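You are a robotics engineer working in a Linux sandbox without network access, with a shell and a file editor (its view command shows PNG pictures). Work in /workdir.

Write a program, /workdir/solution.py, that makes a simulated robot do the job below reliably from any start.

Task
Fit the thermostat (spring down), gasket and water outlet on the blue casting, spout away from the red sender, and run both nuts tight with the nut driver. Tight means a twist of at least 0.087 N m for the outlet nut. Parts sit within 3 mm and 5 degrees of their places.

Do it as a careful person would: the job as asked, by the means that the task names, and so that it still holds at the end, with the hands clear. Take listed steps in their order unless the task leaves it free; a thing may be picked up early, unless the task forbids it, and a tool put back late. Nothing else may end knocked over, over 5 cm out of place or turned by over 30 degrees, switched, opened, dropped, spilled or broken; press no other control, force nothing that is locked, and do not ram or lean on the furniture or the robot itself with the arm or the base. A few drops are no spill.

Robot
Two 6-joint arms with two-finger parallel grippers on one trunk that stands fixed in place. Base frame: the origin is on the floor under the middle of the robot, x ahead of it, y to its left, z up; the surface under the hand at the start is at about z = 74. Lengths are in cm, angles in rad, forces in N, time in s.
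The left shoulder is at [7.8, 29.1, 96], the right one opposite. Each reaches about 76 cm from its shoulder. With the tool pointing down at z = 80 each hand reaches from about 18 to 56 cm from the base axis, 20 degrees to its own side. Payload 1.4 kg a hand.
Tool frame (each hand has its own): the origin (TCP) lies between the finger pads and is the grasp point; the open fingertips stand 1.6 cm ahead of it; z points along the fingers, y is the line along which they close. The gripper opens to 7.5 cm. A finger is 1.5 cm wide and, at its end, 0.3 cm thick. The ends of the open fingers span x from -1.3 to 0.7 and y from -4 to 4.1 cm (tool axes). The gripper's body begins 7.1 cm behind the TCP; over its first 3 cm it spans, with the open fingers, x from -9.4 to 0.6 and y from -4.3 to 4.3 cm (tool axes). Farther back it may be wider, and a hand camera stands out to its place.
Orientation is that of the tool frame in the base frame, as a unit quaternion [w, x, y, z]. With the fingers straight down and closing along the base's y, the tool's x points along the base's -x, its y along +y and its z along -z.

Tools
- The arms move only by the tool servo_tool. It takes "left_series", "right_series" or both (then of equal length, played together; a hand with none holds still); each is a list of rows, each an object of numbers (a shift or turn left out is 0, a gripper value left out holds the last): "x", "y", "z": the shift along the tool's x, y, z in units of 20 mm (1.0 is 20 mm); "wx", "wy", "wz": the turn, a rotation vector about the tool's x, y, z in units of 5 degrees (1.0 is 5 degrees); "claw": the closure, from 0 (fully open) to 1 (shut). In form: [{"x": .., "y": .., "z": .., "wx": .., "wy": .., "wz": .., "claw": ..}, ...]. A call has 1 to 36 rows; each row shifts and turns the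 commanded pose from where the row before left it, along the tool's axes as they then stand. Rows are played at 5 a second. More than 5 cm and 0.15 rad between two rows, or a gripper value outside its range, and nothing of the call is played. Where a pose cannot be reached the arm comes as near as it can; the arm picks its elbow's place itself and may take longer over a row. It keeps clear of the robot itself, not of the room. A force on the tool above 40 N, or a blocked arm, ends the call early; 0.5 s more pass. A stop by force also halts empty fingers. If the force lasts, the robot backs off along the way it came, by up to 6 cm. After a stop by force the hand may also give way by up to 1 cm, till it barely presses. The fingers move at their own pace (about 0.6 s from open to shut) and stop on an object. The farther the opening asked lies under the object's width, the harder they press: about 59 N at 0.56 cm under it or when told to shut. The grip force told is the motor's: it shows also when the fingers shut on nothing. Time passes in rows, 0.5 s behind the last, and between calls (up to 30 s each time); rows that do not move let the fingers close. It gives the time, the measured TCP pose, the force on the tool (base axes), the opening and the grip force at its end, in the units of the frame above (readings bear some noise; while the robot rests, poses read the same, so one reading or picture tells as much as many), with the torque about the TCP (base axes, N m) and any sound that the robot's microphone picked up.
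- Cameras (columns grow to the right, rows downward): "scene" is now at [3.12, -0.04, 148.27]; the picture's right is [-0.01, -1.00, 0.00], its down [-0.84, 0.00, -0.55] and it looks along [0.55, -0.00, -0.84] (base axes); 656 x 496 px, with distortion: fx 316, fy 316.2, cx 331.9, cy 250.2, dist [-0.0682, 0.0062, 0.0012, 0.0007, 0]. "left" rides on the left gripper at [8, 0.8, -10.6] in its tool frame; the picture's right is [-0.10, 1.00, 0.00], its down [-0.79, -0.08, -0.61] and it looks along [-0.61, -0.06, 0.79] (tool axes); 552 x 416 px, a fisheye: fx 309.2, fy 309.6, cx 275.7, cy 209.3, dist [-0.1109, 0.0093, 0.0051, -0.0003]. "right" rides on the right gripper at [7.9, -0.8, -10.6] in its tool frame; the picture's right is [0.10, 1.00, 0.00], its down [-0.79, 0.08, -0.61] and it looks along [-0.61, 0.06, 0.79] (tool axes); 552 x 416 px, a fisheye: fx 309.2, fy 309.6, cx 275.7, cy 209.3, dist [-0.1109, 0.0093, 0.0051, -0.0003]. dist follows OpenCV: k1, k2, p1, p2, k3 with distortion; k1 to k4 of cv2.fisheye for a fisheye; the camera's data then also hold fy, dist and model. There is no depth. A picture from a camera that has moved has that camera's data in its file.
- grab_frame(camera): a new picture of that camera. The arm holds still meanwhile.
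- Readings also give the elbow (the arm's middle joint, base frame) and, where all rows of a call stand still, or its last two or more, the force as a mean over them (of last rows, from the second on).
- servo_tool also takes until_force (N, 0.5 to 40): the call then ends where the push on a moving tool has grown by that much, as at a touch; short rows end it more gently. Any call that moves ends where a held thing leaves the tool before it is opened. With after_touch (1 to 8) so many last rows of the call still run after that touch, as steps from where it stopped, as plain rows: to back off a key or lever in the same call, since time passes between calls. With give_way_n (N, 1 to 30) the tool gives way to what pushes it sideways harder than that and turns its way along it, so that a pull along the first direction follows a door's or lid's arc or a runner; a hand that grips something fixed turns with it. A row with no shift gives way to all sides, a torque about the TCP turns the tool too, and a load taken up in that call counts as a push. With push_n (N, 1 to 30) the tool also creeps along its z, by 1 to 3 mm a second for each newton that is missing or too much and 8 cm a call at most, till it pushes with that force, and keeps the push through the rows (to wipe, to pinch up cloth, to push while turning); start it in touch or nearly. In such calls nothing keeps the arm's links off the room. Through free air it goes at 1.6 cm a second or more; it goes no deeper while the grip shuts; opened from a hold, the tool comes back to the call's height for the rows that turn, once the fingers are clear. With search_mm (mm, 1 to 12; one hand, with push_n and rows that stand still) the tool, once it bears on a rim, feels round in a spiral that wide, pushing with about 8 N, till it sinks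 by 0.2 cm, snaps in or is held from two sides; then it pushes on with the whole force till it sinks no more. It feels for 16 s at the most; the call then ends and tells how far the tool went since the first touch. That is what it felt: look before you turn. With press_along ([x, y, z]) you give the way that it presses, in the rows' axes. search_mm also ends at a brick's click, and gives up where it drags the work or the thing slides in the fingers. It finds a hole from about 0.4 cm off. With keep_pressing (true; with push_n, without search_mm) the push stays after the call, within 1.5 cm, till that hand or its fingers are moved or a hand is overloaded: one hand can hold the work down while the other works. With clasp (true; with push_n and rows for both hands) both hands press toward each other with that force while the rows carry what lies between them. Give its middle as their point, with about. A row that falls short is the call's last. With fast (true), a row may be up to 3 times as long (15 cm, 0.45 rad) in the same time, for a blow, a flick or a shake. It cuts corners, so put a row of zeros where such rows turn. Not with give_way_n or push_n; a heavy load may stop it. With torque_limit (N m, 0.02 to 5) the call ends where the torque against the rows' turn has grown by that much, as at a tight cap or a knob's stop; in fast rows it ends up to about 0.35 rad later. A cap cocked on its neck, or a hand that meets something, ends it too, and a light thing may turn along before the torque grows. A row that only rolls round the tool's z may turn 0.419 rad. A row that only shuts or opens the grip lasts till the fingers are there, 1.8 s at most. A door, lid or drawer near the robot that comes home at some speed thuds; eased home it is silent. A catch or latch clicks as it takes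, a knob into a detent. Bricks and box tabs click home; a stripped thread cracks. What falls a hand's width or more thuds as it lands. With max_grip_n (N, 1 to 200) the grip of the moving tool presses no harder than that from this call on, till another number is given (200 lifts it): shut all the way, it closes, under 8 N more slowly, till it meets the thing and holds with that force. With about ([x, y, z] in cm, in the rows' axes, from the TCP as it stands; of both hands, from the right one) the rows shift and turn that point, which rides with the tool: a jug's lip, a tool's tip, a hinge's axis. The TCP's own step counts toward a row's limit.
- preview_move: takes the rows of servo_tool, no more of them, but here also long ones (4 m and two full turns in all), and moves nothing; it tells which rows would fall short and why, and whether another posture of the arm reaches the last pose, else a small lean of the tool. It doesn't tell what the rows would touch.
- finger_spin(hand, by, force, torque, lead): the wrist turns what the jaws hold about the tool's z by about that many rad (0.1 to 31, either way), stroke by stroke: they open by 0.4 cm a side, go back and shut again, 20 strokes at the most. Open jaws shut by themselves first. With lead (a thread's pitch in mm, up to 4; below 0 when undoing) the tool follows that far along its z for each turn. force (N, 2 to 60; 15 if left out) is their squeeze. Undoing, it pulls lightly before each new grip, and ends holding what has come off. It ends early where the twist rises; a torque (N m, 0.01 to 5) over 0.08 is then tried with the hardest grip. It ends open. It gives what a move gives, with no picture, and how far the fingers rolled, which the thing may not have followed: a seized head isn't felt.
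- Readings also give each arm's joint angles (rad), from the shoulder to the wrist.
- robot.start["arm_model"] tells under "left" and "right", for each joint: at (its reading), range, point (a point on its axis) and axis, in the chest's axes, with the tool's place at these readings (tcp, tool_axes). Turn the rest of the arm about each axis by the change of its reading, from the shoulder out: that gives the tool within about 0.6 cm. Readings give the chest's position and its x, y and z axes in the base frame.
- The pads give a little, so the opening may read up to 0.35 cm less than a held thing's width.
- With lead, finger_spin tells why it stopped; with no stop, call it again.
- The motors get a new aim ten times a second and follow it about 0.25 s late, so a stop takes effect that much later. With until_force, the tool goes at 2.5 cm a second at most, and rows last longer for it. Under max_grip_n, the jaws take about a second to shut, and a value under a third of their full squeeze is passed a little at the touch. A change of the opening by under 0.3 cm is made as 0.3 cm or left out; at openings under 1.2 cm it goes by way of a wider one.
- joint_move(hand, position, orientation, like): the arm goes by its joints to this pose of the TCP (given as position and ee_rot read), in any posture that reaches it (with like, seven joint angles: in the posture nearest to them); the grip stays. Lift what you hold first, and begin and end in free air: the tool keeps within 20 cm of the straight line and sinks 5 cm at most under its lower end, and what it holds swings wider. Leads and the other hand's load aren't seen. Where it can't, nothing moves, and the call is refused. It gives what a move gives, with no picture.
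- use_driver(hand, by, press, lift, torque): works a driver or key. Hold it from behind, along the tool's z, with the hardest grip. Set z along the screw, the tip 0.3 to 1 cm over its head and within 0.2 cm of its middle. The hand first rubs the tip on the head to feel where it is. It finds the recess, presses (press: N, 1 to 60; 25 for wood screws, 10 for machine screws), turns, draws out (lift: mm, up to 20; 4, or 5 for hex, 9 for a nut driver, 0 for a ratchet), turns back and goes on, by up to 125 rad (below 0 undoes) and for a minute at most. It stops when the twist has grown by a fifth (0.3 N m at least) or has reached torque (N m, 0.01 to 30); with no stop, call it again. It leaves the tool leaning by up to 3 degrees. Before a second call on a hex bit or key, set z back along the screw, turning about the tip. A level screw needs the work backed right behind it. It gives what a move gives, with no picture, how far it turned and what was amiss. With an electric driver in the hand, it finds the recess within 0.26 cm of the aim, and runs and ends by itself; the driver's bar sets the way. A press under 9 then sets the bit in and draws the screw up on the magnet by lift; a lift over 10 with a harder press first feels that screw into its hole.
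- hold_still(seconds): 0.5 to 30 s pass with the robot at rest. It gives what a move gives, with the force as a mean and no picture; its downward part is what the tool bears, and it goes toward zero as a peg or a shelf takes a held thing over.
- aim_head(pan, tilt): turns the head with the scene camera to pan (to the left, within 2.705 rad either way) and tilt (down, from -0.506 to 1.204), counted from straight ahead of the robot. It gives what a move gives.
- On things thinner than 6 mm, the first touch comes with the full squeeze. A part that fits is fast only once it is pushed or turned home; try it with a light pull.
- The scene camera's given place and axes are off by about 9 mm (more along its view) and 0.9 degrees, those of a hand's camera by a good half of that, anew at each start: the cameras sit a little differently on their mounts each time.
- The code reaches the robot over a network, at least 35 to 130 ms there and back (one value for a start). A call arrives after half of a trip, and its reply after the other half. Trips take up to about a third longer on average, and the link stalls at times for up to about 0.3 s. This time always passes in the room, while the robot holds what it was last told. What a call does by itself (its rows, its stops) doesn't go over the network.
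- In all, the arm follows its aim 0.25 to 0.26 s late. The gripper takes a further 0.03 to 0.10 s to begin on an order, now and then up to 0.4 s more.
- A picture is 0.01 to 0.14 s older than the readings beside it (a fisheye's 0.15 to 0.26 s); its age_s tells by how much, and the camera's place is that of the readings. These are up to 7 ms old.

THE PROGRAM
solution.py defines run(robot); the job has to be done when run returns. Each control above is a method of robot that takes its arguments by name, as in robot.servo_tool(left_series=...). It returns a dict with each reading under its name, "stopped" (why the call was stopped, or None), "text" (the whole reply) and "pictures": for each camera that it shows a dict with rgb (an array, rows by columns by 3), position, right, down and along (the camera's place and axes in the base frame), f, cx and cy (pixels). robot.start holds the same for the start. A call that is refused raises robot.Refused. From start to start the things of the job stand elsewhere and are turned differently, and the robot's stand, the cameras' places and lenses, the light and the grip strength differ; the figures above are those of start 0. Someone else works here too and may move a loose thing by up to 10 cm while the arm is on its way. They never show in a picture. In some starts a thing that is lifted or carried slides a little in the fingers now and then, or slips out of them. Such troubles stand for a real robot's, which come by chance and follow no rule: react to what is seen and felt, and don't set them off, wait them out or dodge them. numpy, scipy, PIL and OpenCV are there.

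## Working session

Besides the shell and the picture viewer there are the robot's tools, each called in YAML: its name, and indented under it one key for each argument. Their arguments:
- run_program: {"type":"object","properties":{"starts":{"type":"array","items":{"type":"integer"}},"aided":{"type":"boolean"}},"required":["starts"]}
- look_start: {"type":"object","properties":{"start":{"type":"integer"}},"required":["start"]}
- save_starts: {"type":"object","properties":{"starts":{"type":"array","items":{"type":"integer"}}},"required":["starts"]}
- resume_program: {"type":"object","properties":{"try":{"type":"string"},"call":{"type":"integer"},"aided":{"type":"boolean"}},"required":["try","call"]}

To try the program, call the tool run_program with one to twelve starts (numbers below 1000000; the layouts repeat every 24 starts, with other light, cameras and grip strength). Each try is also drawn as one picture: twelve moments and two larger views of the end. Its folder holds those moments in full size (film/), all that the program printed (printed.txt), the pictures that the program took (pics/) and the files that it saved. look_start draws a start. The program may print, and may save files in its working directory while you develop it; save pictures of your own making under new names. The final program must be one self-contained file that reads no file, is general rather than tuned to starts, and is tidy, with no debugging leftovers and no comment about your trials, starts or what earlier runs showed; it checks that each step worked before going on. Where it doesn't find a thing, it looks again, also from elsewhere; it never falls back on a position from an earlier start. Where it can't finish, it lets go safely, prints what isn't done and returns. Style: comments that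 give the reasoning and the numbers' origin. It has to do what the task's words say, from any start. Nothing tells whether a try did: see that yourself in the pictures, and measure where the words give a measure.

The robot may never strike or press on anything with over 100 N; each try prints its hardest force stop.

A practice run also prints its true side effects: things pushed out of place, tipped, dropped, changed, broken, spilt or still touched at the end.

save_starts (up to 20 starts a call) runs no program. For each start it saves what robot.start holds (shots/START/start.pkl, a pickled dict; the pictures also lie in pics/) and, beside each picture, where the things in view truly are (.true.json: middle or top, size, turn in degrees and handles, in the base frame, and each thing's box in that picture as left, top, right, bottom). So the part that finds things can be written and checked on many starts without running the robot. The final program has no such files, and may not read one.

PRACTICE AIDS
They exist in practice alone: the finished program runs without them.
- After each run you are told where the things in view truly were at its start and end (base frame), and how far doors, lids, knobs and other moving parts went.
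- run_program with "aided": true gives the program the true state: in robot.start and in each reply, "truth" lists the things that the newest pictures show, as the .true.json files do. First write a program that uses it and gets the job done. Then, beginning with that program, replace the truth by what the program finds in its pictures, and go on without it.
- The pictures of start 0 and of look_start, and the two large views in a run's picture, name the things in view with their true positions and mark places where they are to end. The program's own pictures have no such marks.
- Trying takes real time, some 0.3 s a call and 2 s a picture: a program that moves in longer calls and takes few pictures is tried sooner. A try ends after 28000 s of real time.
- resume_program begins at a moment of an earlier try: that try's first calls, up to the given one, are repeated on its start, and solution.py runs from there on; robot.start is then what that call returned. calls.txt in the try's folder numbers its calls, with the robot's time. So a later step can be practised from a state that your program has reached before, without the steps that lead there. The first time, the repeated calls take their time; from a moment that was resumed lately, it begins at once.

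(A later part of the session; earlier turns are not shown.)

```bash
cd /workdir; cat src/20_vision.py; cat dev.py; cat mont.py; cat e3.py; cat t10.py
```

```text
# ---------------------------------------------------------------- shapes

def ring(radius, z=0.0, n=24, start=0.0):
    a = start + np.arange(n) * 2 * np.pi / n
    return np.c_[radius * np.cos(a), radius * np.sin(a), np.full(n, float(z))]


def lathe(profile, n=24, start=0.0):
    """Corner points of a body of revolution; the profile lists (radius, z)."""
    return np.vstack([ring(r, z, n, start) for r, z in profile])


def box(xs, ys, zs):
    return np.array([[x, y, z] for x in xs for y in ys for z in zs], float)


def spaced(line, step):
    """Evenly spaced points along a polyline, with their directions."""
    legs = np.diff(line, axis=0)
    ends = np.r_[0, np.cumsum(np.linalg.norm(legs, axis=1))]
    n = max(1, round(ends[-1] / step))
    s = (np.arange(n) + 0.5) * ends[-1] / n
    i = np.searchsorted(ends, s) - 1
    return line[i] + unit(legs[i]) * (s - ends[i])[:, None], unit(legs[i])


class Shape:
    """Convex solids, which hide things and are in the way, and the edges by which a camera knows them."""

    def __init__(self, step=0.15):
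        self.step = step
        self.solids = []                  # (planes, middle, radius, corners)
        self.edges = np.zeros((0, 18))    # point, direction, two face normals, outward, sharp, paint, solid

    def _note(self, points, along, a, b, out, sharp, paint, solid):
        n = len(points)
        columns = [np.broadcast_to(c, (n, 3)) for c in (points, along, a, b, out)]
        self.edges = np.vstack([self.edges, np.column_stack(columns + [np.broadcast_to(c, n) for c in (sharp, paint, solid)])])

    def solid(self, corners, paint=None, creases=False, step=None):
        """Add a convex solid. With a paint its outline is looked for, with creases its sharp edges too."""
        hull = ConvexHull(corners)
        corners = hull.points
        middle = (corners.min(0) + corners.max(0)) / 2
        planes = hull.equations[np.unique(hull.equations.round(4), axis=0, return_index=True)[1]]
        self.solids.append((planes, middle, np.linalg.norm(corners - middle, axis=1).max(), corners[hull.vertices]))
        if paint is not None:
            face, side = np.nonzero(hull.neighbors > np.arange(len(hull.simplices))[:, None])
            a, b = hull.equations[face, :3], hull.equations[hull.neighbors[face, side], :3]
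            start, end = corners[hull.simplices[face, (side + 1) % 3]], corners[hull.simplices[face, (side + 2) % 3]]
            cos = (a * b).sum(1)
            count = np.where(cos < 0.99999, np.maximum(1, np.linalg.norm(end - start, axis=1) // (step or self.step)), 0).astype(int)
            i = np.repeat(np.arange(len(count)), count)
            s = (np.arange(len(i)) - np.repeat(np.cumsum(count) - count, count) + 0.5) / count[i]
            self._note(start[i] + (end - start)[i] * s[:, None], unit(end - start)[i], a[i], b[i], unit(a + b)[i],
                       creases & (cos[i] < 0.7), paint, len(self.solids) - 1)
        return self

    def line(self, points, normal, paint=0, closed=True, flip=False):
        """Add an edge drawn on the last solid's face; the paint lies to its left, or with flip to its right."""
        points = np.asarray(points, float)
        p, along = spaced(np.vstack([points, points[:1]]) if closed else points, self.step)
        self._note(p, along, normal, normal, np.cross(along, normal) * (-1 if flip else 1), True, paint, len(self.solids) - 1)
        return self

    def placed(self, t):
        moved = Shape(self.step)
        rot, p = t[:3, :3], t[:3, 3]
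        for planes, middle, radius, corners in self.solids:
            normals = planes[:, :3] @ rot.T
            moved.solids.append((np.c_[normals, planes[:, 3] - normals @ p], apply(t, middle), radius, apply(t, corners)))
        moved.edges = self.edges.copy()
        moved.edges[:, :15] = (self.edges[:, :15].reshape(-1, 3) @ rot.T).reshape(-1, 15)
        moved.edges[:, :3] += p
        return moved

    def __add__(self, other):
        both = Shape(self.step)
        both.solids = self.solids + other.solids
        both.edges = np.vstack([self.edges, other.edges])
        both.edges[len(self.edges):, 17] += len(self.solids)
        return both

    def outline(self, eye):
        """The edges that face an eye: outlines, and sharp edges seen from both sides."""
        e = self.edges
        look = unit(eye - e[:, :3])
        a, b = (e[:, 6:9] * look).sum(1), (e[:, 9:12] * look).sum(1)
        return e[((a > 0) != (b > 0)) | ((e[:, 15] > 0) & (np.minimum(a, b) > 0.12))]

    def hides(self, points, eye, owner=None, margin=-0.03):
        """Which points have a solid (grown by the margin) between them and the eye."""
        hidden = np.zeros(len(points), bool)
        rays = points - eye
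        length = np.linalg.norm(rays, axis=1) + 1e-9
        for k, (planes, middle, radius, _) in enumerate(self.solids):
            nearest = np.clip(rays @ (middle - eye) / length ** 2, 0, 1)
            near = ~hidden & (np.linalg.norm(eye + rays * nearest[:, None] - middle, axis=1) < radius + margin)
            if owner is not None:
                near &= owner != k
            if near.any():
                outside, rate = planes[:, :3] @ eye + planes[:, 3] - margin, rays[near] @ planes[:, :3].T
                s = -outside / np.where(rate == 0, 1e-12, rate)
                hidden[near] = np.where(rate < 0, s, 0).max(1).clip(0) < np.where(rate >= 0, s, 1).min(1).clip(None, 1)
        return hidden

    def clearance(self, points, limit=3.0):
        """For each point, about how far it is outside all solids (negative inside), up to a limit."""
        flat = np.reshape(points, (-1, 3))
        least = np.full(len(flat), limit)
        low, high = flat.min(0) - limit, flat.max(0) + limit
        for planes, _, _, corners in self.solids:
            a, b = corners.min(0), corners.max(0)
            if (a < high).all() and (b > low).all():
                off = np.linalg.norm(np.maximum(0, np.maximum(a - flat, flat - b)), axis=1)
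                near = np.flatnonzero(off < least.clip(1e-9))
                depth = (flat[near] @ planes[:, :3].T + planes[:, 3]).max(1)
                least[near] = np.minimum(least[near], np.where(off[near] > 0, np.maximum(depth, off[near]), depth))
        return least.reshape(np.shape(points)[:-1])


# ---------------------------------------------------------------- pictures

def sample(image, uv):
    """Bilinear look-up at any array of pixel places."""
    flat = np.nan_to_num(uv).reshape(-1, 2).astype(np.float32)
    grid = np.vstack([flat, np.zeros((-len(flat) % 1024, 2), np.float32)]).reshape(-1, 1024, 2)
    values = cv2.remap(image, grid, None, cv2.INTER_LINEAR, borderMode=cv2.BORDER_REPLICATE)
    return values.reshape((-1,) + image.shape[2:])[:len(flat)].reshape(uv.shape[:-1] + image.shape[2:])


def ramp(x, low, high):
    return np.clip((x - low) / (high - low), 0, 1)


ANY, WOOD, BLUE, GREEN, BRASS, GREY, BROWN, RED, DARK = range(9)


class View:
    """A picture with its lens, the camera's pose and whatever stands in front of it."""

    def __init__(self, picture):
        self.rgb = picture['rgb'].astype(np.float32)
        axes = np.c_[picture['right'], picture['down'], picture['along']]
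        self.told = frame(picture['position'], Rotation.from_matrix(axes).as_matrix())
        self.pose = self.told
        self.focal = np.array([picture['f'], picture.get('fy', picture['f'])])
        self.middle = np.array([picture['cx'], picture['cy']])
        self.dist = np.array(picture.get('dist', np.zeros(5)), float)
        self.fisheye = picture.get('model') == 'fisheye'
        self.screen = Shape()             # the own hand, in the camera's frame
        self.maps = {}

    @property
    def eye(self):
        return self.pose[:3, 3]

    def lens(self, p):
        k = self.dist
        if self.fisheye:
            r = np.hypot(p[..., 0], p[..., 1]) + 1e-12
            t = np.arctan2(r, p[..., 2])
            bent = t * np.polyval([k[3], k[2], k[1], k[0], 1], t * t)
            return p[..., :2] * (bent / r)[..., None] * self.focal + self.middle
        x, y = (np.clip(p[..., i] / np.maximum(p[..., 2], 1e-3), -1.6, 1.6) for i in (0, 1))
        r2 = x * x + y * y
        g = 1 + r2 * (k[0] + r2 * (k[1] + r2 * k[4]))
        return np.stack([x * g + 2 * k[2] * x * y + k[3] * (r2 + 2 * x * x),
                         y * g + k[2] * (r2 + 2 * y * y) + 2 * k[3] * x * y], -1) * self.focal + self.middle

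    def pixels(self, points):
        return self.lens((np.asarray(points, float) - self.eye) @ self.pose[:3, :3])

    def rays(self, uv):
        """Unit rays through pixels, by iterating the lens."""
        want = (np.reshape(uv, (-1, 2)) - self.middle) / self.focal
        guess = want.copy()
        for _ in range(20):
            r = np.linalg.norm(guess, axis=1, keepdims=True) + 1e-12
            ray = np.c_[guess * np.sin(r) / r, np.cos(r)] if self.fisheye else unit(np.c_[guess, np.ones(len(guess))])
            guess += want - (self.lens(ray) - self.middle) / self.focal
        return ray @ self.pose[:3, :3].T

    def on_level(self, uv, z):
        rays = self.rays(uv)
        return self.eye + rays * ((z - self.eye[2]) / np.minimum(rays[:, 2], -1e-3))[:, None]

    def inside(self, uv, border=4):
        # A fisheye's picture is a disc of 0.93 focal lengths in radius.
        within = (uv > border).all(-1) & (uv < np.array(self.rgb.shape[1::-1]) - 1 - border).all(-1)
        return within & (np.linalg.norm((uv - self.middle) / self.focal, axis=-1) < (0.9 if self.fisheye else 1.3))

    def shows(self, points, others=None):
        """Which points are in the picture and not behind the own hand or the other things."""
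        points = np.reshape(points, (-1, 3))
        seen = self.inside(self.pixels(points)) & ~self.screen.hides(apply(inv(self.pose), points), np.zeros(3), margin=0.08)
        return seen if others is None else seen & ~others.hides(points, self.eye)

    def edges_of(self, shape, t, others=None, cell=3.0):
        """The edges of a shape at pose t that this picture should show, about one per cell of pixels."""
        eye = apply(inv(t), self.eye)
        e = shape.outline(eye)
        uv = self.pixels(apply(t, e[:, :3]))
        keep = np.flatnonzero(self.inside(uv))
        e = e[keep[np.unique((uv[keep] // cell) @ [1, 1000], return_index=True)[1]]]
        e = e[~shape.hides(e[:, :3], eye, e[:, 17])]
        return e[self.shows(apply(t, e[:, :3]), others)]

    def normals(self, edges, t):
        """Where edges fall in the picture, and their outward normals there."""
        p = apply(t, edges[:, :3])
        uv = self.pixels(p)
        along = unit(self.pixels(p + 0.01 * edges[:, 3:6] @ t[:3, :3].T) - uv)
        normal = np.c_[along[:, 1], -along[:, 0]]
        out = self.pixels(p + 0.01 * edges[:, 12:15] @ t[:3, :3].T) - uv
        return uv, normal * np.where((normal * out).sum(1) < 0, -1, 1)[:, None]

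    def steps(self, uv, normal, reach):
        """The steps in colour along each normal: their offsets (px) and strengths, the best three each."""
        s = np.arange(-np.ceil(reach) - 1, np.ceil(reach) + 1.1, 0.5)
        along = np.c_[-normal[:, 1], normal[:, 0]][:, None]
        places = uv[:, None] + s[:, None] * normal[:, None]
        profile = sum(sample(self.rgb, places + k * along) for k in (-0.8, 0, 0.8)) / 3
        slope = np.linalg.norm(profile[:, 2:] - profile[:, :-2], axis=2)
        a, b, c = slope[:, :-2], slope[:, 1:-1], slope[:, 2:]
        offset = s[2:-2] + 0.25 * (a - c) / np.minimum(a - 2 * b + c, -1e-6)
        # Below 3 grey levels a pixel a step is grain; beyond some 20 it is no surer for being stronger.
        strength = np.where((b >= a) & (b > c), ramp(b, 2.5, 6) * (0.4 + 0.6 * b / (b + 12)), 0)
        best = np.argsort(-strength, axis=1)[:, :3 if reach < 5 else 5]
        return np.take_along_axis(offset, best, 1), np.take_along_axis(strength, best, 1)


class Fit:
    """A pose found by edges: its change x from the guess, the covariance of x, and the share of edges met."""

    def __init__(self, pose, x, cov, share, count):
        self.pose, self.x, self.cov, self.share, self.count = pose, x, cov, share, count


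def fit_edges(shape, guess, views, prior, others=None, start=None, widest=6.0, weigh=None):
    """Slide a shape's edges onto the pictures' edges. The pose is guess @ screw(x), with x ~ N(0, prior)."""
    prior = np.diag(np.square(prior)) if np.ndim(prior) == 1 else prior
    stiff = np.linalg.inv(prior + 1e-10 * np.eye(6))
    x = np.zeros(6) if start is None else np.array(start, float)
    cov, share, count = prior, 0.0, 0
    reaches = [r for r in (14, 9, 6, 4, 3, 2) if r <= widest] + [2, 1.5]
    for k, reach in enumerate(reaches):
        t = guess @ screw(x)
        if k in (0, len(reaches) - 3):
            edges = [v.edges_of(shape, t, others) for v in views]
        nudged = [guess @ screw(x + 1e-4 * d) for d in np.eye(6)]
        jac, offsets, strengths, weights = [], [], [], []
        for v, e in zip(views, edges):
            if len(e):
                uv, normal = v.normals(e, t)
                jac.append(np.stack([((v.pixels(apply(n, e[:, :3])) - uv) * normal).sum(1) * 1e4 for n in nudged], 1))
                offset, strength = v.steps(uv, normal, reach)
                offsets.append(offset)
                strengths.append(strength)
                weights.append(np.ones(len(e)) if weigh is None else weigh(e))
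        if not jac:
            break
        jac, offsets, strengths, weights = (np.concatenate(a) for a in (jac, offsets, strengths, weights))
        dx = np.zeros(6)
        for width in np.geomspace(0.6 * reach, max(0.3 * reach, 0.55), 4):
            # Each edge point is shared among its candidate steps and the chance that none is right.
            match = strengths * np.exp(-0.5 * ((offsets - (jac @ dx)[:, None]) / width) ** 2)
            total = match.sum(1)
            aim = (match * offsets).sum(1) / (total + 1e-9)
            # Neighbouring points err alike, so each counts as a reading with an error of 1.2 px.
            w = weights * total / (total + 0.15) / max(1.2, width) ** 2
            info = jac.T @ (jac * w[:, None])
            cov = np.linalg.inv(info + stiff)
            dx = cov @ (jac.T @ (w * aim) - stiff @ x)
        x = x + dx
        met = (strengths * np.exp(-0.5 * ((offsets - (jac @ dx)[:, None]) / 0.7) ** 2)).max(1)
        share, count = np.average(ramp(met, 0.1, 0.5), weights=weights + 1e-9), len(met)
    return Fit(guess @ screw(x), x, cov, share, count)
import glob,pickle,sys,time,json,os
for f in sorted(glob.glob('/workdir/src/[0-8]*.py')): exec(compile(open(f).read(),f,'exec'))
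from mont import mont
np.set_printoptions(precision=3,suppress=True,linewidth=170)
def rd(r,h):
    q=r[h+'_ee_rot']; return frame(r[h+'_position'],Rotation.from_quat([q[1],q[2],q[3],q[0]]).as_matrix())
def paint_on(v,items,sc=2,crop=None,gam=0.8,flip=True,others=None):
    im=(255*(v.rgb[...,::-1]/255.)**gam).astype(np.uint8)
    im=cv2.resize(im,None,fx=sc,fy=sc,interpolation=cv2.INTER_CUBIC)
    for shape,t in items:
        e=v.edges_of(shape,t,others)
        if not len(e): continue
        uv,n=v.normals(e,t); o,s=v.steps(uv,n,2); ok=(s*np.exp(-.5*(o/.7)**2)).max(1)>0.3
        for u,k in zip(uv,ok): cv2.circle(im,tuple(int(a) for a in ((u+.5)*sc-.5)*8),int(8*max(.6,sc/4)),(0,255,0) if k else (0,0,255),-1,cv2.LINE_AA,3)
    if crop is not None:
        c,r=crop; c=(np.array(c)*sc).astype(int); r=int(r*sc); im=cv2.copyMakeBorder(im,r,r,r,r,0); c=np.clip(c,0,np.array(im.shape[1::-1])-2*r); im=im[c[1]:c[1]+2*r,c[0]:c[0]+2*r]
    return im[::-1,::-1].copy() if flip and v.fisheye else im
import cv2,numpy as np,sys
def mont(files,out,cols,scale=1.0,crop=None,labels=None):
    ims=[]
    for i,f in enumerate(files):
        im=cv2.imread(f) if isinstance(f,str) else f
        if crop: im=im[crop[1]:crop[3],crop[0]:crop[2]]
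        im=cv2.resize(im,None,fx=scale,fy=scale,interpolation=cv2.INTER_CUBIC if scale>1 else cv2.INTER_AREA)
        l=labels[i] if labels else (f.split('/')[-1][:-4] if isinstance(f,str) else str(i))
        cv2.putText(im,str(l),(3,14),cv2.FONT_HERSHEY_SIMPLEX,0.5,(0,0,0),3);cv2.putText(im,str(l),(3,14),cv2.FONT_HERSHEY_SIMPLEX,0.5,(255,255,255),1)
        ims.append(im)
    H=max(i.shape[0] for i in ims);W=max(i.shape[1] for i in ims)
    rows=(len(ims)+cols-1)//cols
    M=np.zeros((rows*H,cols*W,3),np.uint8)
    for i,im in enumerate(ims): M[i//cols*H:i//cols*H+im.shape[0],i%cols*W:i%cols*W+im.shape[1]]=im
    cv2.imwrite(out,M)
if __name__=='__main__':
    mont(sys.argv[4:],sys.argv[1],int(sys.argv[2]),float(sys.argv[3]))
import pickle,time
np.set_printoptions(precision=2,suppress=True,linewidth=160)
def rd(r,h):
    q=r[h+'_ee_rot']; return frame(r[h+'_position'],Rotation.from_quat([q[1],q[2],q[3],q[0]]).as_matrix())
class H:
    def __init__(s,robot,h,log):
        s.robot=robot;s.h=h;s.k=Linkage(robot.start['arm_model'][h],robot.start['chest position']);s.sent=rd(robot.start,h);s.read=s.sent;s.log=log;s.r=robot.start
    def play(s,poses,claw=None,**kw):
        rows=[]
        for t in poses:
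            v=unscrew(inv(s.sent)@t); s.sent=t
            row=dict(zip(('x','y','z','wx','wy','wz'),map(float,np.r_[v[:3]/2,v[3:]/(5*DEG)])))
            if claw is not None: row['claw']=claw
            rows.append(row)
        for i in range(0,len(rows),36): r=s.robot.servo_tool(**{s.h+'_series':rows[i:i+36]},**kw)
        s.r=r;s.read=rd(r,s.h)
        if r['stopped'] or gap(s.read,s.sent)[0]>0.8: print('!!',r['stopped'],s.read[:3,3],s.sent[:3,3]); s.sent=s.read
        return r
    def go(s,t,claw=None,settle=1,joint=True):
        a,b=s.k.inverse(s.sent),s.k.inverse(t)
        if s.k.room(b)<0.01: print('unreachable',s.h,t[:3,3],b); return
        f=(lambda u:s.k.forward(a+u*(b-a))) if joint else (lambda u,t0=s.sent:blend(t0,t,u))
        n=1
        while True:
            P=[f(u) for u in np.linspace(0,1,n+1)]; g=np.array([gap(P[i],P[i+1]) for i in range(n)]).max(0)
            if g[0]<3.5 and g[1]<0.14: break
            n+=1
        return s.play(P[1:]+[t]*settle,claw)
    def snap(s,tag): s.log.append((tag,s.h,s.robot.grab_frame(camera=s.h),s.r))
def tp(p,hd,ln): return tool_pose(p,hd*DEG,ln*DEG)
def run(robot):
    log=[];L=H(robot,'left',log);R=H(robot,'right',log)
    R.go(tp([25,-42,98],0,0))
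    rng=np.random.default_rng(0)
    # settling tests
    for i in range(4):
        t=tp([42+rng.uniform(-3,3),8+rng.uniform(-3,3),92+rng.uniform(-2,2)],-30,25); L.go(t,settle=1); e=[L.read[:3,3]-t[:3,3]]
        for j in range(4):
            L.play([frame(-e[-1])@L.sent]*2); e.append(L.read[:3,3]-t[:3,3])
        print('iter',*[10*x for x in e])
    for amp,hold in((0.4,1),(0.4,2),(0.8,1)):
      for i in range(3):
        t=tp([42+rng.uniform(-3,3),8+rng.uniform(-3,3),92+rng.uniform(-2,2)],-30,25); L.go(t,settle=1); e0=unscrew(L.read@inv(t))[3:]/DEG,(L.read[:3,3]-t[:3,3])*10
        q=L.k.inverse(t); P=[L.k.forward(q+a*amp*DEG*np.array([.5,.5,-.7,1,1,1])) for a in(1,-.8,.6,-.45,.3,-.15) for _ in range(hold)]
        L.play(P+[t]); print('dither',amp,hold,e0[1],e0[0],'->',(L.read[:3,3]-t[:3,3])*10,unscrew(L.read@inv(t))[3:]/DEG)
    t=L.sent
    for s_ in (0.5,0.5,1,2):
        L.read=rd(robot.hold_still(seconds=s_),'left'); print('creep',(L.read[:3,3]-t[:3,3])*10)
    # gripper from the side
    L.go(tp([28,9,90],0,0)); R.go(tp([28,-8,92],70,45)); R.go(tp([29,0,88],80,45)); R.snap('g_side_open'); L.snap('own_open')
    L.go(L.sent,claw=1,settle=4); R.snap('g_side_shut'); L.snap('own_shut')
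    L.go(tp([28,9,90],-90,0)); R.snap('g_front_shut')
    L.go(L.sent,claw=.8,settle=4); R.snap('g_front_15'); L.snap('own_15')
    L.go(tp([28,9,90],-135,0)); R.snap('g_diag_15')
    L.go(tp([28,20,90],-100,0),claw=0);L.go(tp([28,18,88],0,0)); R.snap('g_far')
    L.go(tp([25,42,98],0,0))
    # thermostat, low views
    R.go(tp([30,-5,88],40,30))
    for i,(hd,ln) in enumerate(((20,40),(80,45))):
        d=np.array([np.cos(hd*DEG),np.sin(hd*DEG),0]); R.go(tp(np.array([35.2,-0.1,83])-5*d,hd,ln)); R.go(tp(np.array([35.2,-0.1,77.6])-4.5*d,hd,ln),joint=False); R.snap(f'th{i}'); R.go(shift(0,0,7)@R.sent,joint=False)
    # outlet
    for i,(p,hd,ln) in enumerate((([52,-17,82],5,45),([54.5,-22,81],45,55),([59,-17,87],12,22),([56,-23,82],65,40))):
        R.go(tp([p[0]-2,p[1],92],hd,ln)); R.go(tp(p,hd,ln),joint=False); R.snap(f'out{i}'); R.go(shift(-2,0,6)@R.sent,joint=False)
    # driver: lift and show to the other hand
    R.go(tp([44,-27,93],0,25)); R.go(tp([46,-27,88.5],0,25)); R.snap('drv_hover'); R.go(tp([46,-27,82.5],0,25),joint=False); R.snap('drv_low')
    R.go(R.sent,claw=1,settle=4); print(R.r['right_opening'],R.r['right_grip_force']); R.snap('drv_grip')
    R.go(shift(0,0,6)@R.sent,joint=False); R.snap('drv_up'); print([t for t in log[-1][2]['truth'] if 'driver' in t['name']],R.read[:3,3])
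    R.go(tp([30,-5,97],30,25)); L.go(tp([30,10,92],-80,45)); L.go(tp([30,3,90],-85,45)); L.snap('drv_side'); R.snap('drv_own')
    R.go(tp([30,-6,93],80,70)); L.snap('drv_end')
    pickle.dump((robot.start,log),open('log.pkl','wb'))
# finger model
from dev import *
S={}
for d in sorted(os.listdir('shots'),key=int):
    s=pickle.load(open(f'shots/{d}/start.pkl','rb'))
    for h in('left','right'):
        v=View(s['pictures'][h]); M=inv(rd(s,h))@v.told; S[(int(d),h)]=[M,[(v,s[h+'_opening'])]]
for run,st in(('004_start2',2),('005_start2',2),('005_start13',13),('006_start2',2)):
    L=pickle.load(open(f'runs/{run}/log.pkl','rb')); L=L[1] if isinstance(L,tuple) else L
    for t,h,r,m in L:
        if h!='scene' and (m[h+'_opening']<7 and m[h+'_grip_force']<5 or t in('out2','cast2','gasket','outlet2','left5','right5')): S[(st,h)][1].append((View(r['pictures'][h]),m[h+'_opening']))
print(np.mean([unscrew(v[0]) for k,v in S.items() if k[1]=='left'],0),np.mean([unscrew(v[0]) for k,v in S.items() if k[1]=='right'],0))
ZA=np.array([1.55,0.6,-0.4,-1.4,-2.4,-3.4,-4.4,-5.4,-6.2]); XC=np.array([-0.75,-1.3,-2.0,-3.0,-4.0,-5.0])
par=np.r_[[0.24,0.36,0.5,0.7,1.05,1.45,1.85,2.2,2.4],[1.6,0.6,-0.4,-1.9,-3.2,-4.3],0.72,1.6,0.,0.]
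def fingers(par,o):
    sh=Shape(0.1); sh.solids.append((np.array([[0,0,1,1e3]]),np.zeros(3),0.,np.zeros((1,3))))
    xf=par[15]
    for s in(-1,1):
        y=o/2+par[17]
        A=np.c_[xf+par[18]*(1.6-ZA),s*(y+par[:9]),ZA]; C=np.c_[XC,np.full(6,s*y),par[9:15]]
        for V,n in((A,60),(C,36),(np.array([[xf-.1,s*y,1.6],C[0]]),8),(np.array([[xf,s*(y+.05),par[16]],[xf,s*(y+.2),par[16]]]),2),(np.array([[xf+par[18]*2,s*y,-.4],[xf+par[18]*7.4,s*y,-5.8]]),0)):
            if n==0: continue
            u=(np.arange(n)+.5)/n*(len(V)-1); i=u.astype(int); d=V[i+1]-V[i]; P=V[i]+d*(u-i)[:,None]
            nn=unit(np.array([8,0,-10.6])-P); sh._note(P,unit(d),nn,nn,np.cross(unit(d),nn),True,0,0)
    return sh
def resid(v,e,reach):
    uv,n=v.normals(e,np.eye(4)); o,s=v.steps(uv,n,reach); m=s*np.exp(-.5*(o/(.5*reach))**2); i=m.argmax(1); r=np.arange(len(o)); return uv,n,o[r,i],m[r,i]>0.15
X0={}
for k,(M,vs) in S.items():
    best=None
    for v,o in vs: v.pose=M
    v,o=vs[0]; sh=fingers(par,o); g=cv2.GaussianBlur(np.log(v.rgb.mean(2)+10),(0,0),1); G=np.hypot(cv2.Sobel(g,-1,1,0),cv2.Sobel(g,-1,0,1)).clip(0,.8); G=cv2.GaussianBlur(G,(0,0),1.)
    sf=np.stack(np.meshgrid(*[np.arange(-1,1.01,.08)]*3),-1).reshape(-1,1,3); sc=sample(G,v.pixels(sh.edges[::2,:3]+sf)).mean(1); st=sf[sc.argmax(),0]
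    f=fit_edges(sh,np.eye(4),[v],[.4]*3+[.01]*3,start=np.r_[st,0,0,0],widest=4); X0[k]=f.x
    for v,o in vs: v.pose=inv(f.pose)@M
    S[k].append(f.share)
print(np.sort([v[2] for v in S.values()]))
for it,reach in enumerate((4,3,3,2,2,2,1.5,1.5)):
    n=len(par);H=np.zeros((n,n));g=np.zeros(n);st={};rr=[]
    for k,(M,vs,q) in S.items():
        if k[0] not in (2,13) and q<0.45: continue
        Js=[];Ks=[];os_=[];ws=[]
        for v,o in vs:
            e=fingers(par,o).edges; uv,nn,off,ok=resid(v,e,reach)
            Js.append(np.stack([((v.pixels(apply(screw(1e-4*d),e[:,:3]))-uv)*nn).sum(1)*1e4 for d in np.eye(6)],1))
            Ks.append(np.stack([((v.pixels(fingers(par+1e-4*d,o).edges[:,:3])-uv)*nn).sum(1)*1e4 for d in np.eye(n)],1))
            os_.append(off); ws.append(ok/(1+(off/(.3*reach))**2)); rr.append(off[ok])
        J,K,off,w=map(np.concatenate,(Js,Ks,os_,ws)); x=unscrew(M@inv(vs[0][0].pose)); Pr=np.diag(1/np.array([.35]*3+[.007]*3)**2)
        A=np.linalg.inv(J.T@(J*w[:,None])+Pr);B=J.T@(K*w[:,None]);b=J.T@(w*off)-Pr@x
        H+=K.T@(K*w[:,None])-B.T@A@B; g+=K.T@(w*off)-B.T@A@b; st[k]=(A,B,b)
    reg=np.full(n,1.);reg[[9,15]]=1e8
    d=np.linalg.solve(H+np.diag(reg),g); par+=d
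    for k,(A,B,b) in st.items():
        for v,o in S[k][1]: v.pose=inv(screw(A@(b-B@d)))@v.pose
    xs=np.array([unscrew(S[k][0]@inv(S[k][1][0][0].pose)) for k in st])
    print(len(st),np.median(np.abs(np.concatenate(rr))),par)
print(xs.mean(0),xs.std(0))
for k in((2,'left'),(2,'right'),(13,'left'),(13,'right')): print(k,S[k][1][0][0].pose[:3,3]-S[k][0][:3,3],unscrew(S[k][0]@inv(S[k][1][0][0].pose))[3:]/DEG)
ims=[paint_on(v,[(fingers(par,o),np.eye(4))],3,((276,255),110),.5) for v,o in (S[(2,'left')][1][-1],S[(13,'left')][1][-1],S[(2,'right')][1][-1])]
mont(ims,'v/a.png',3)
```

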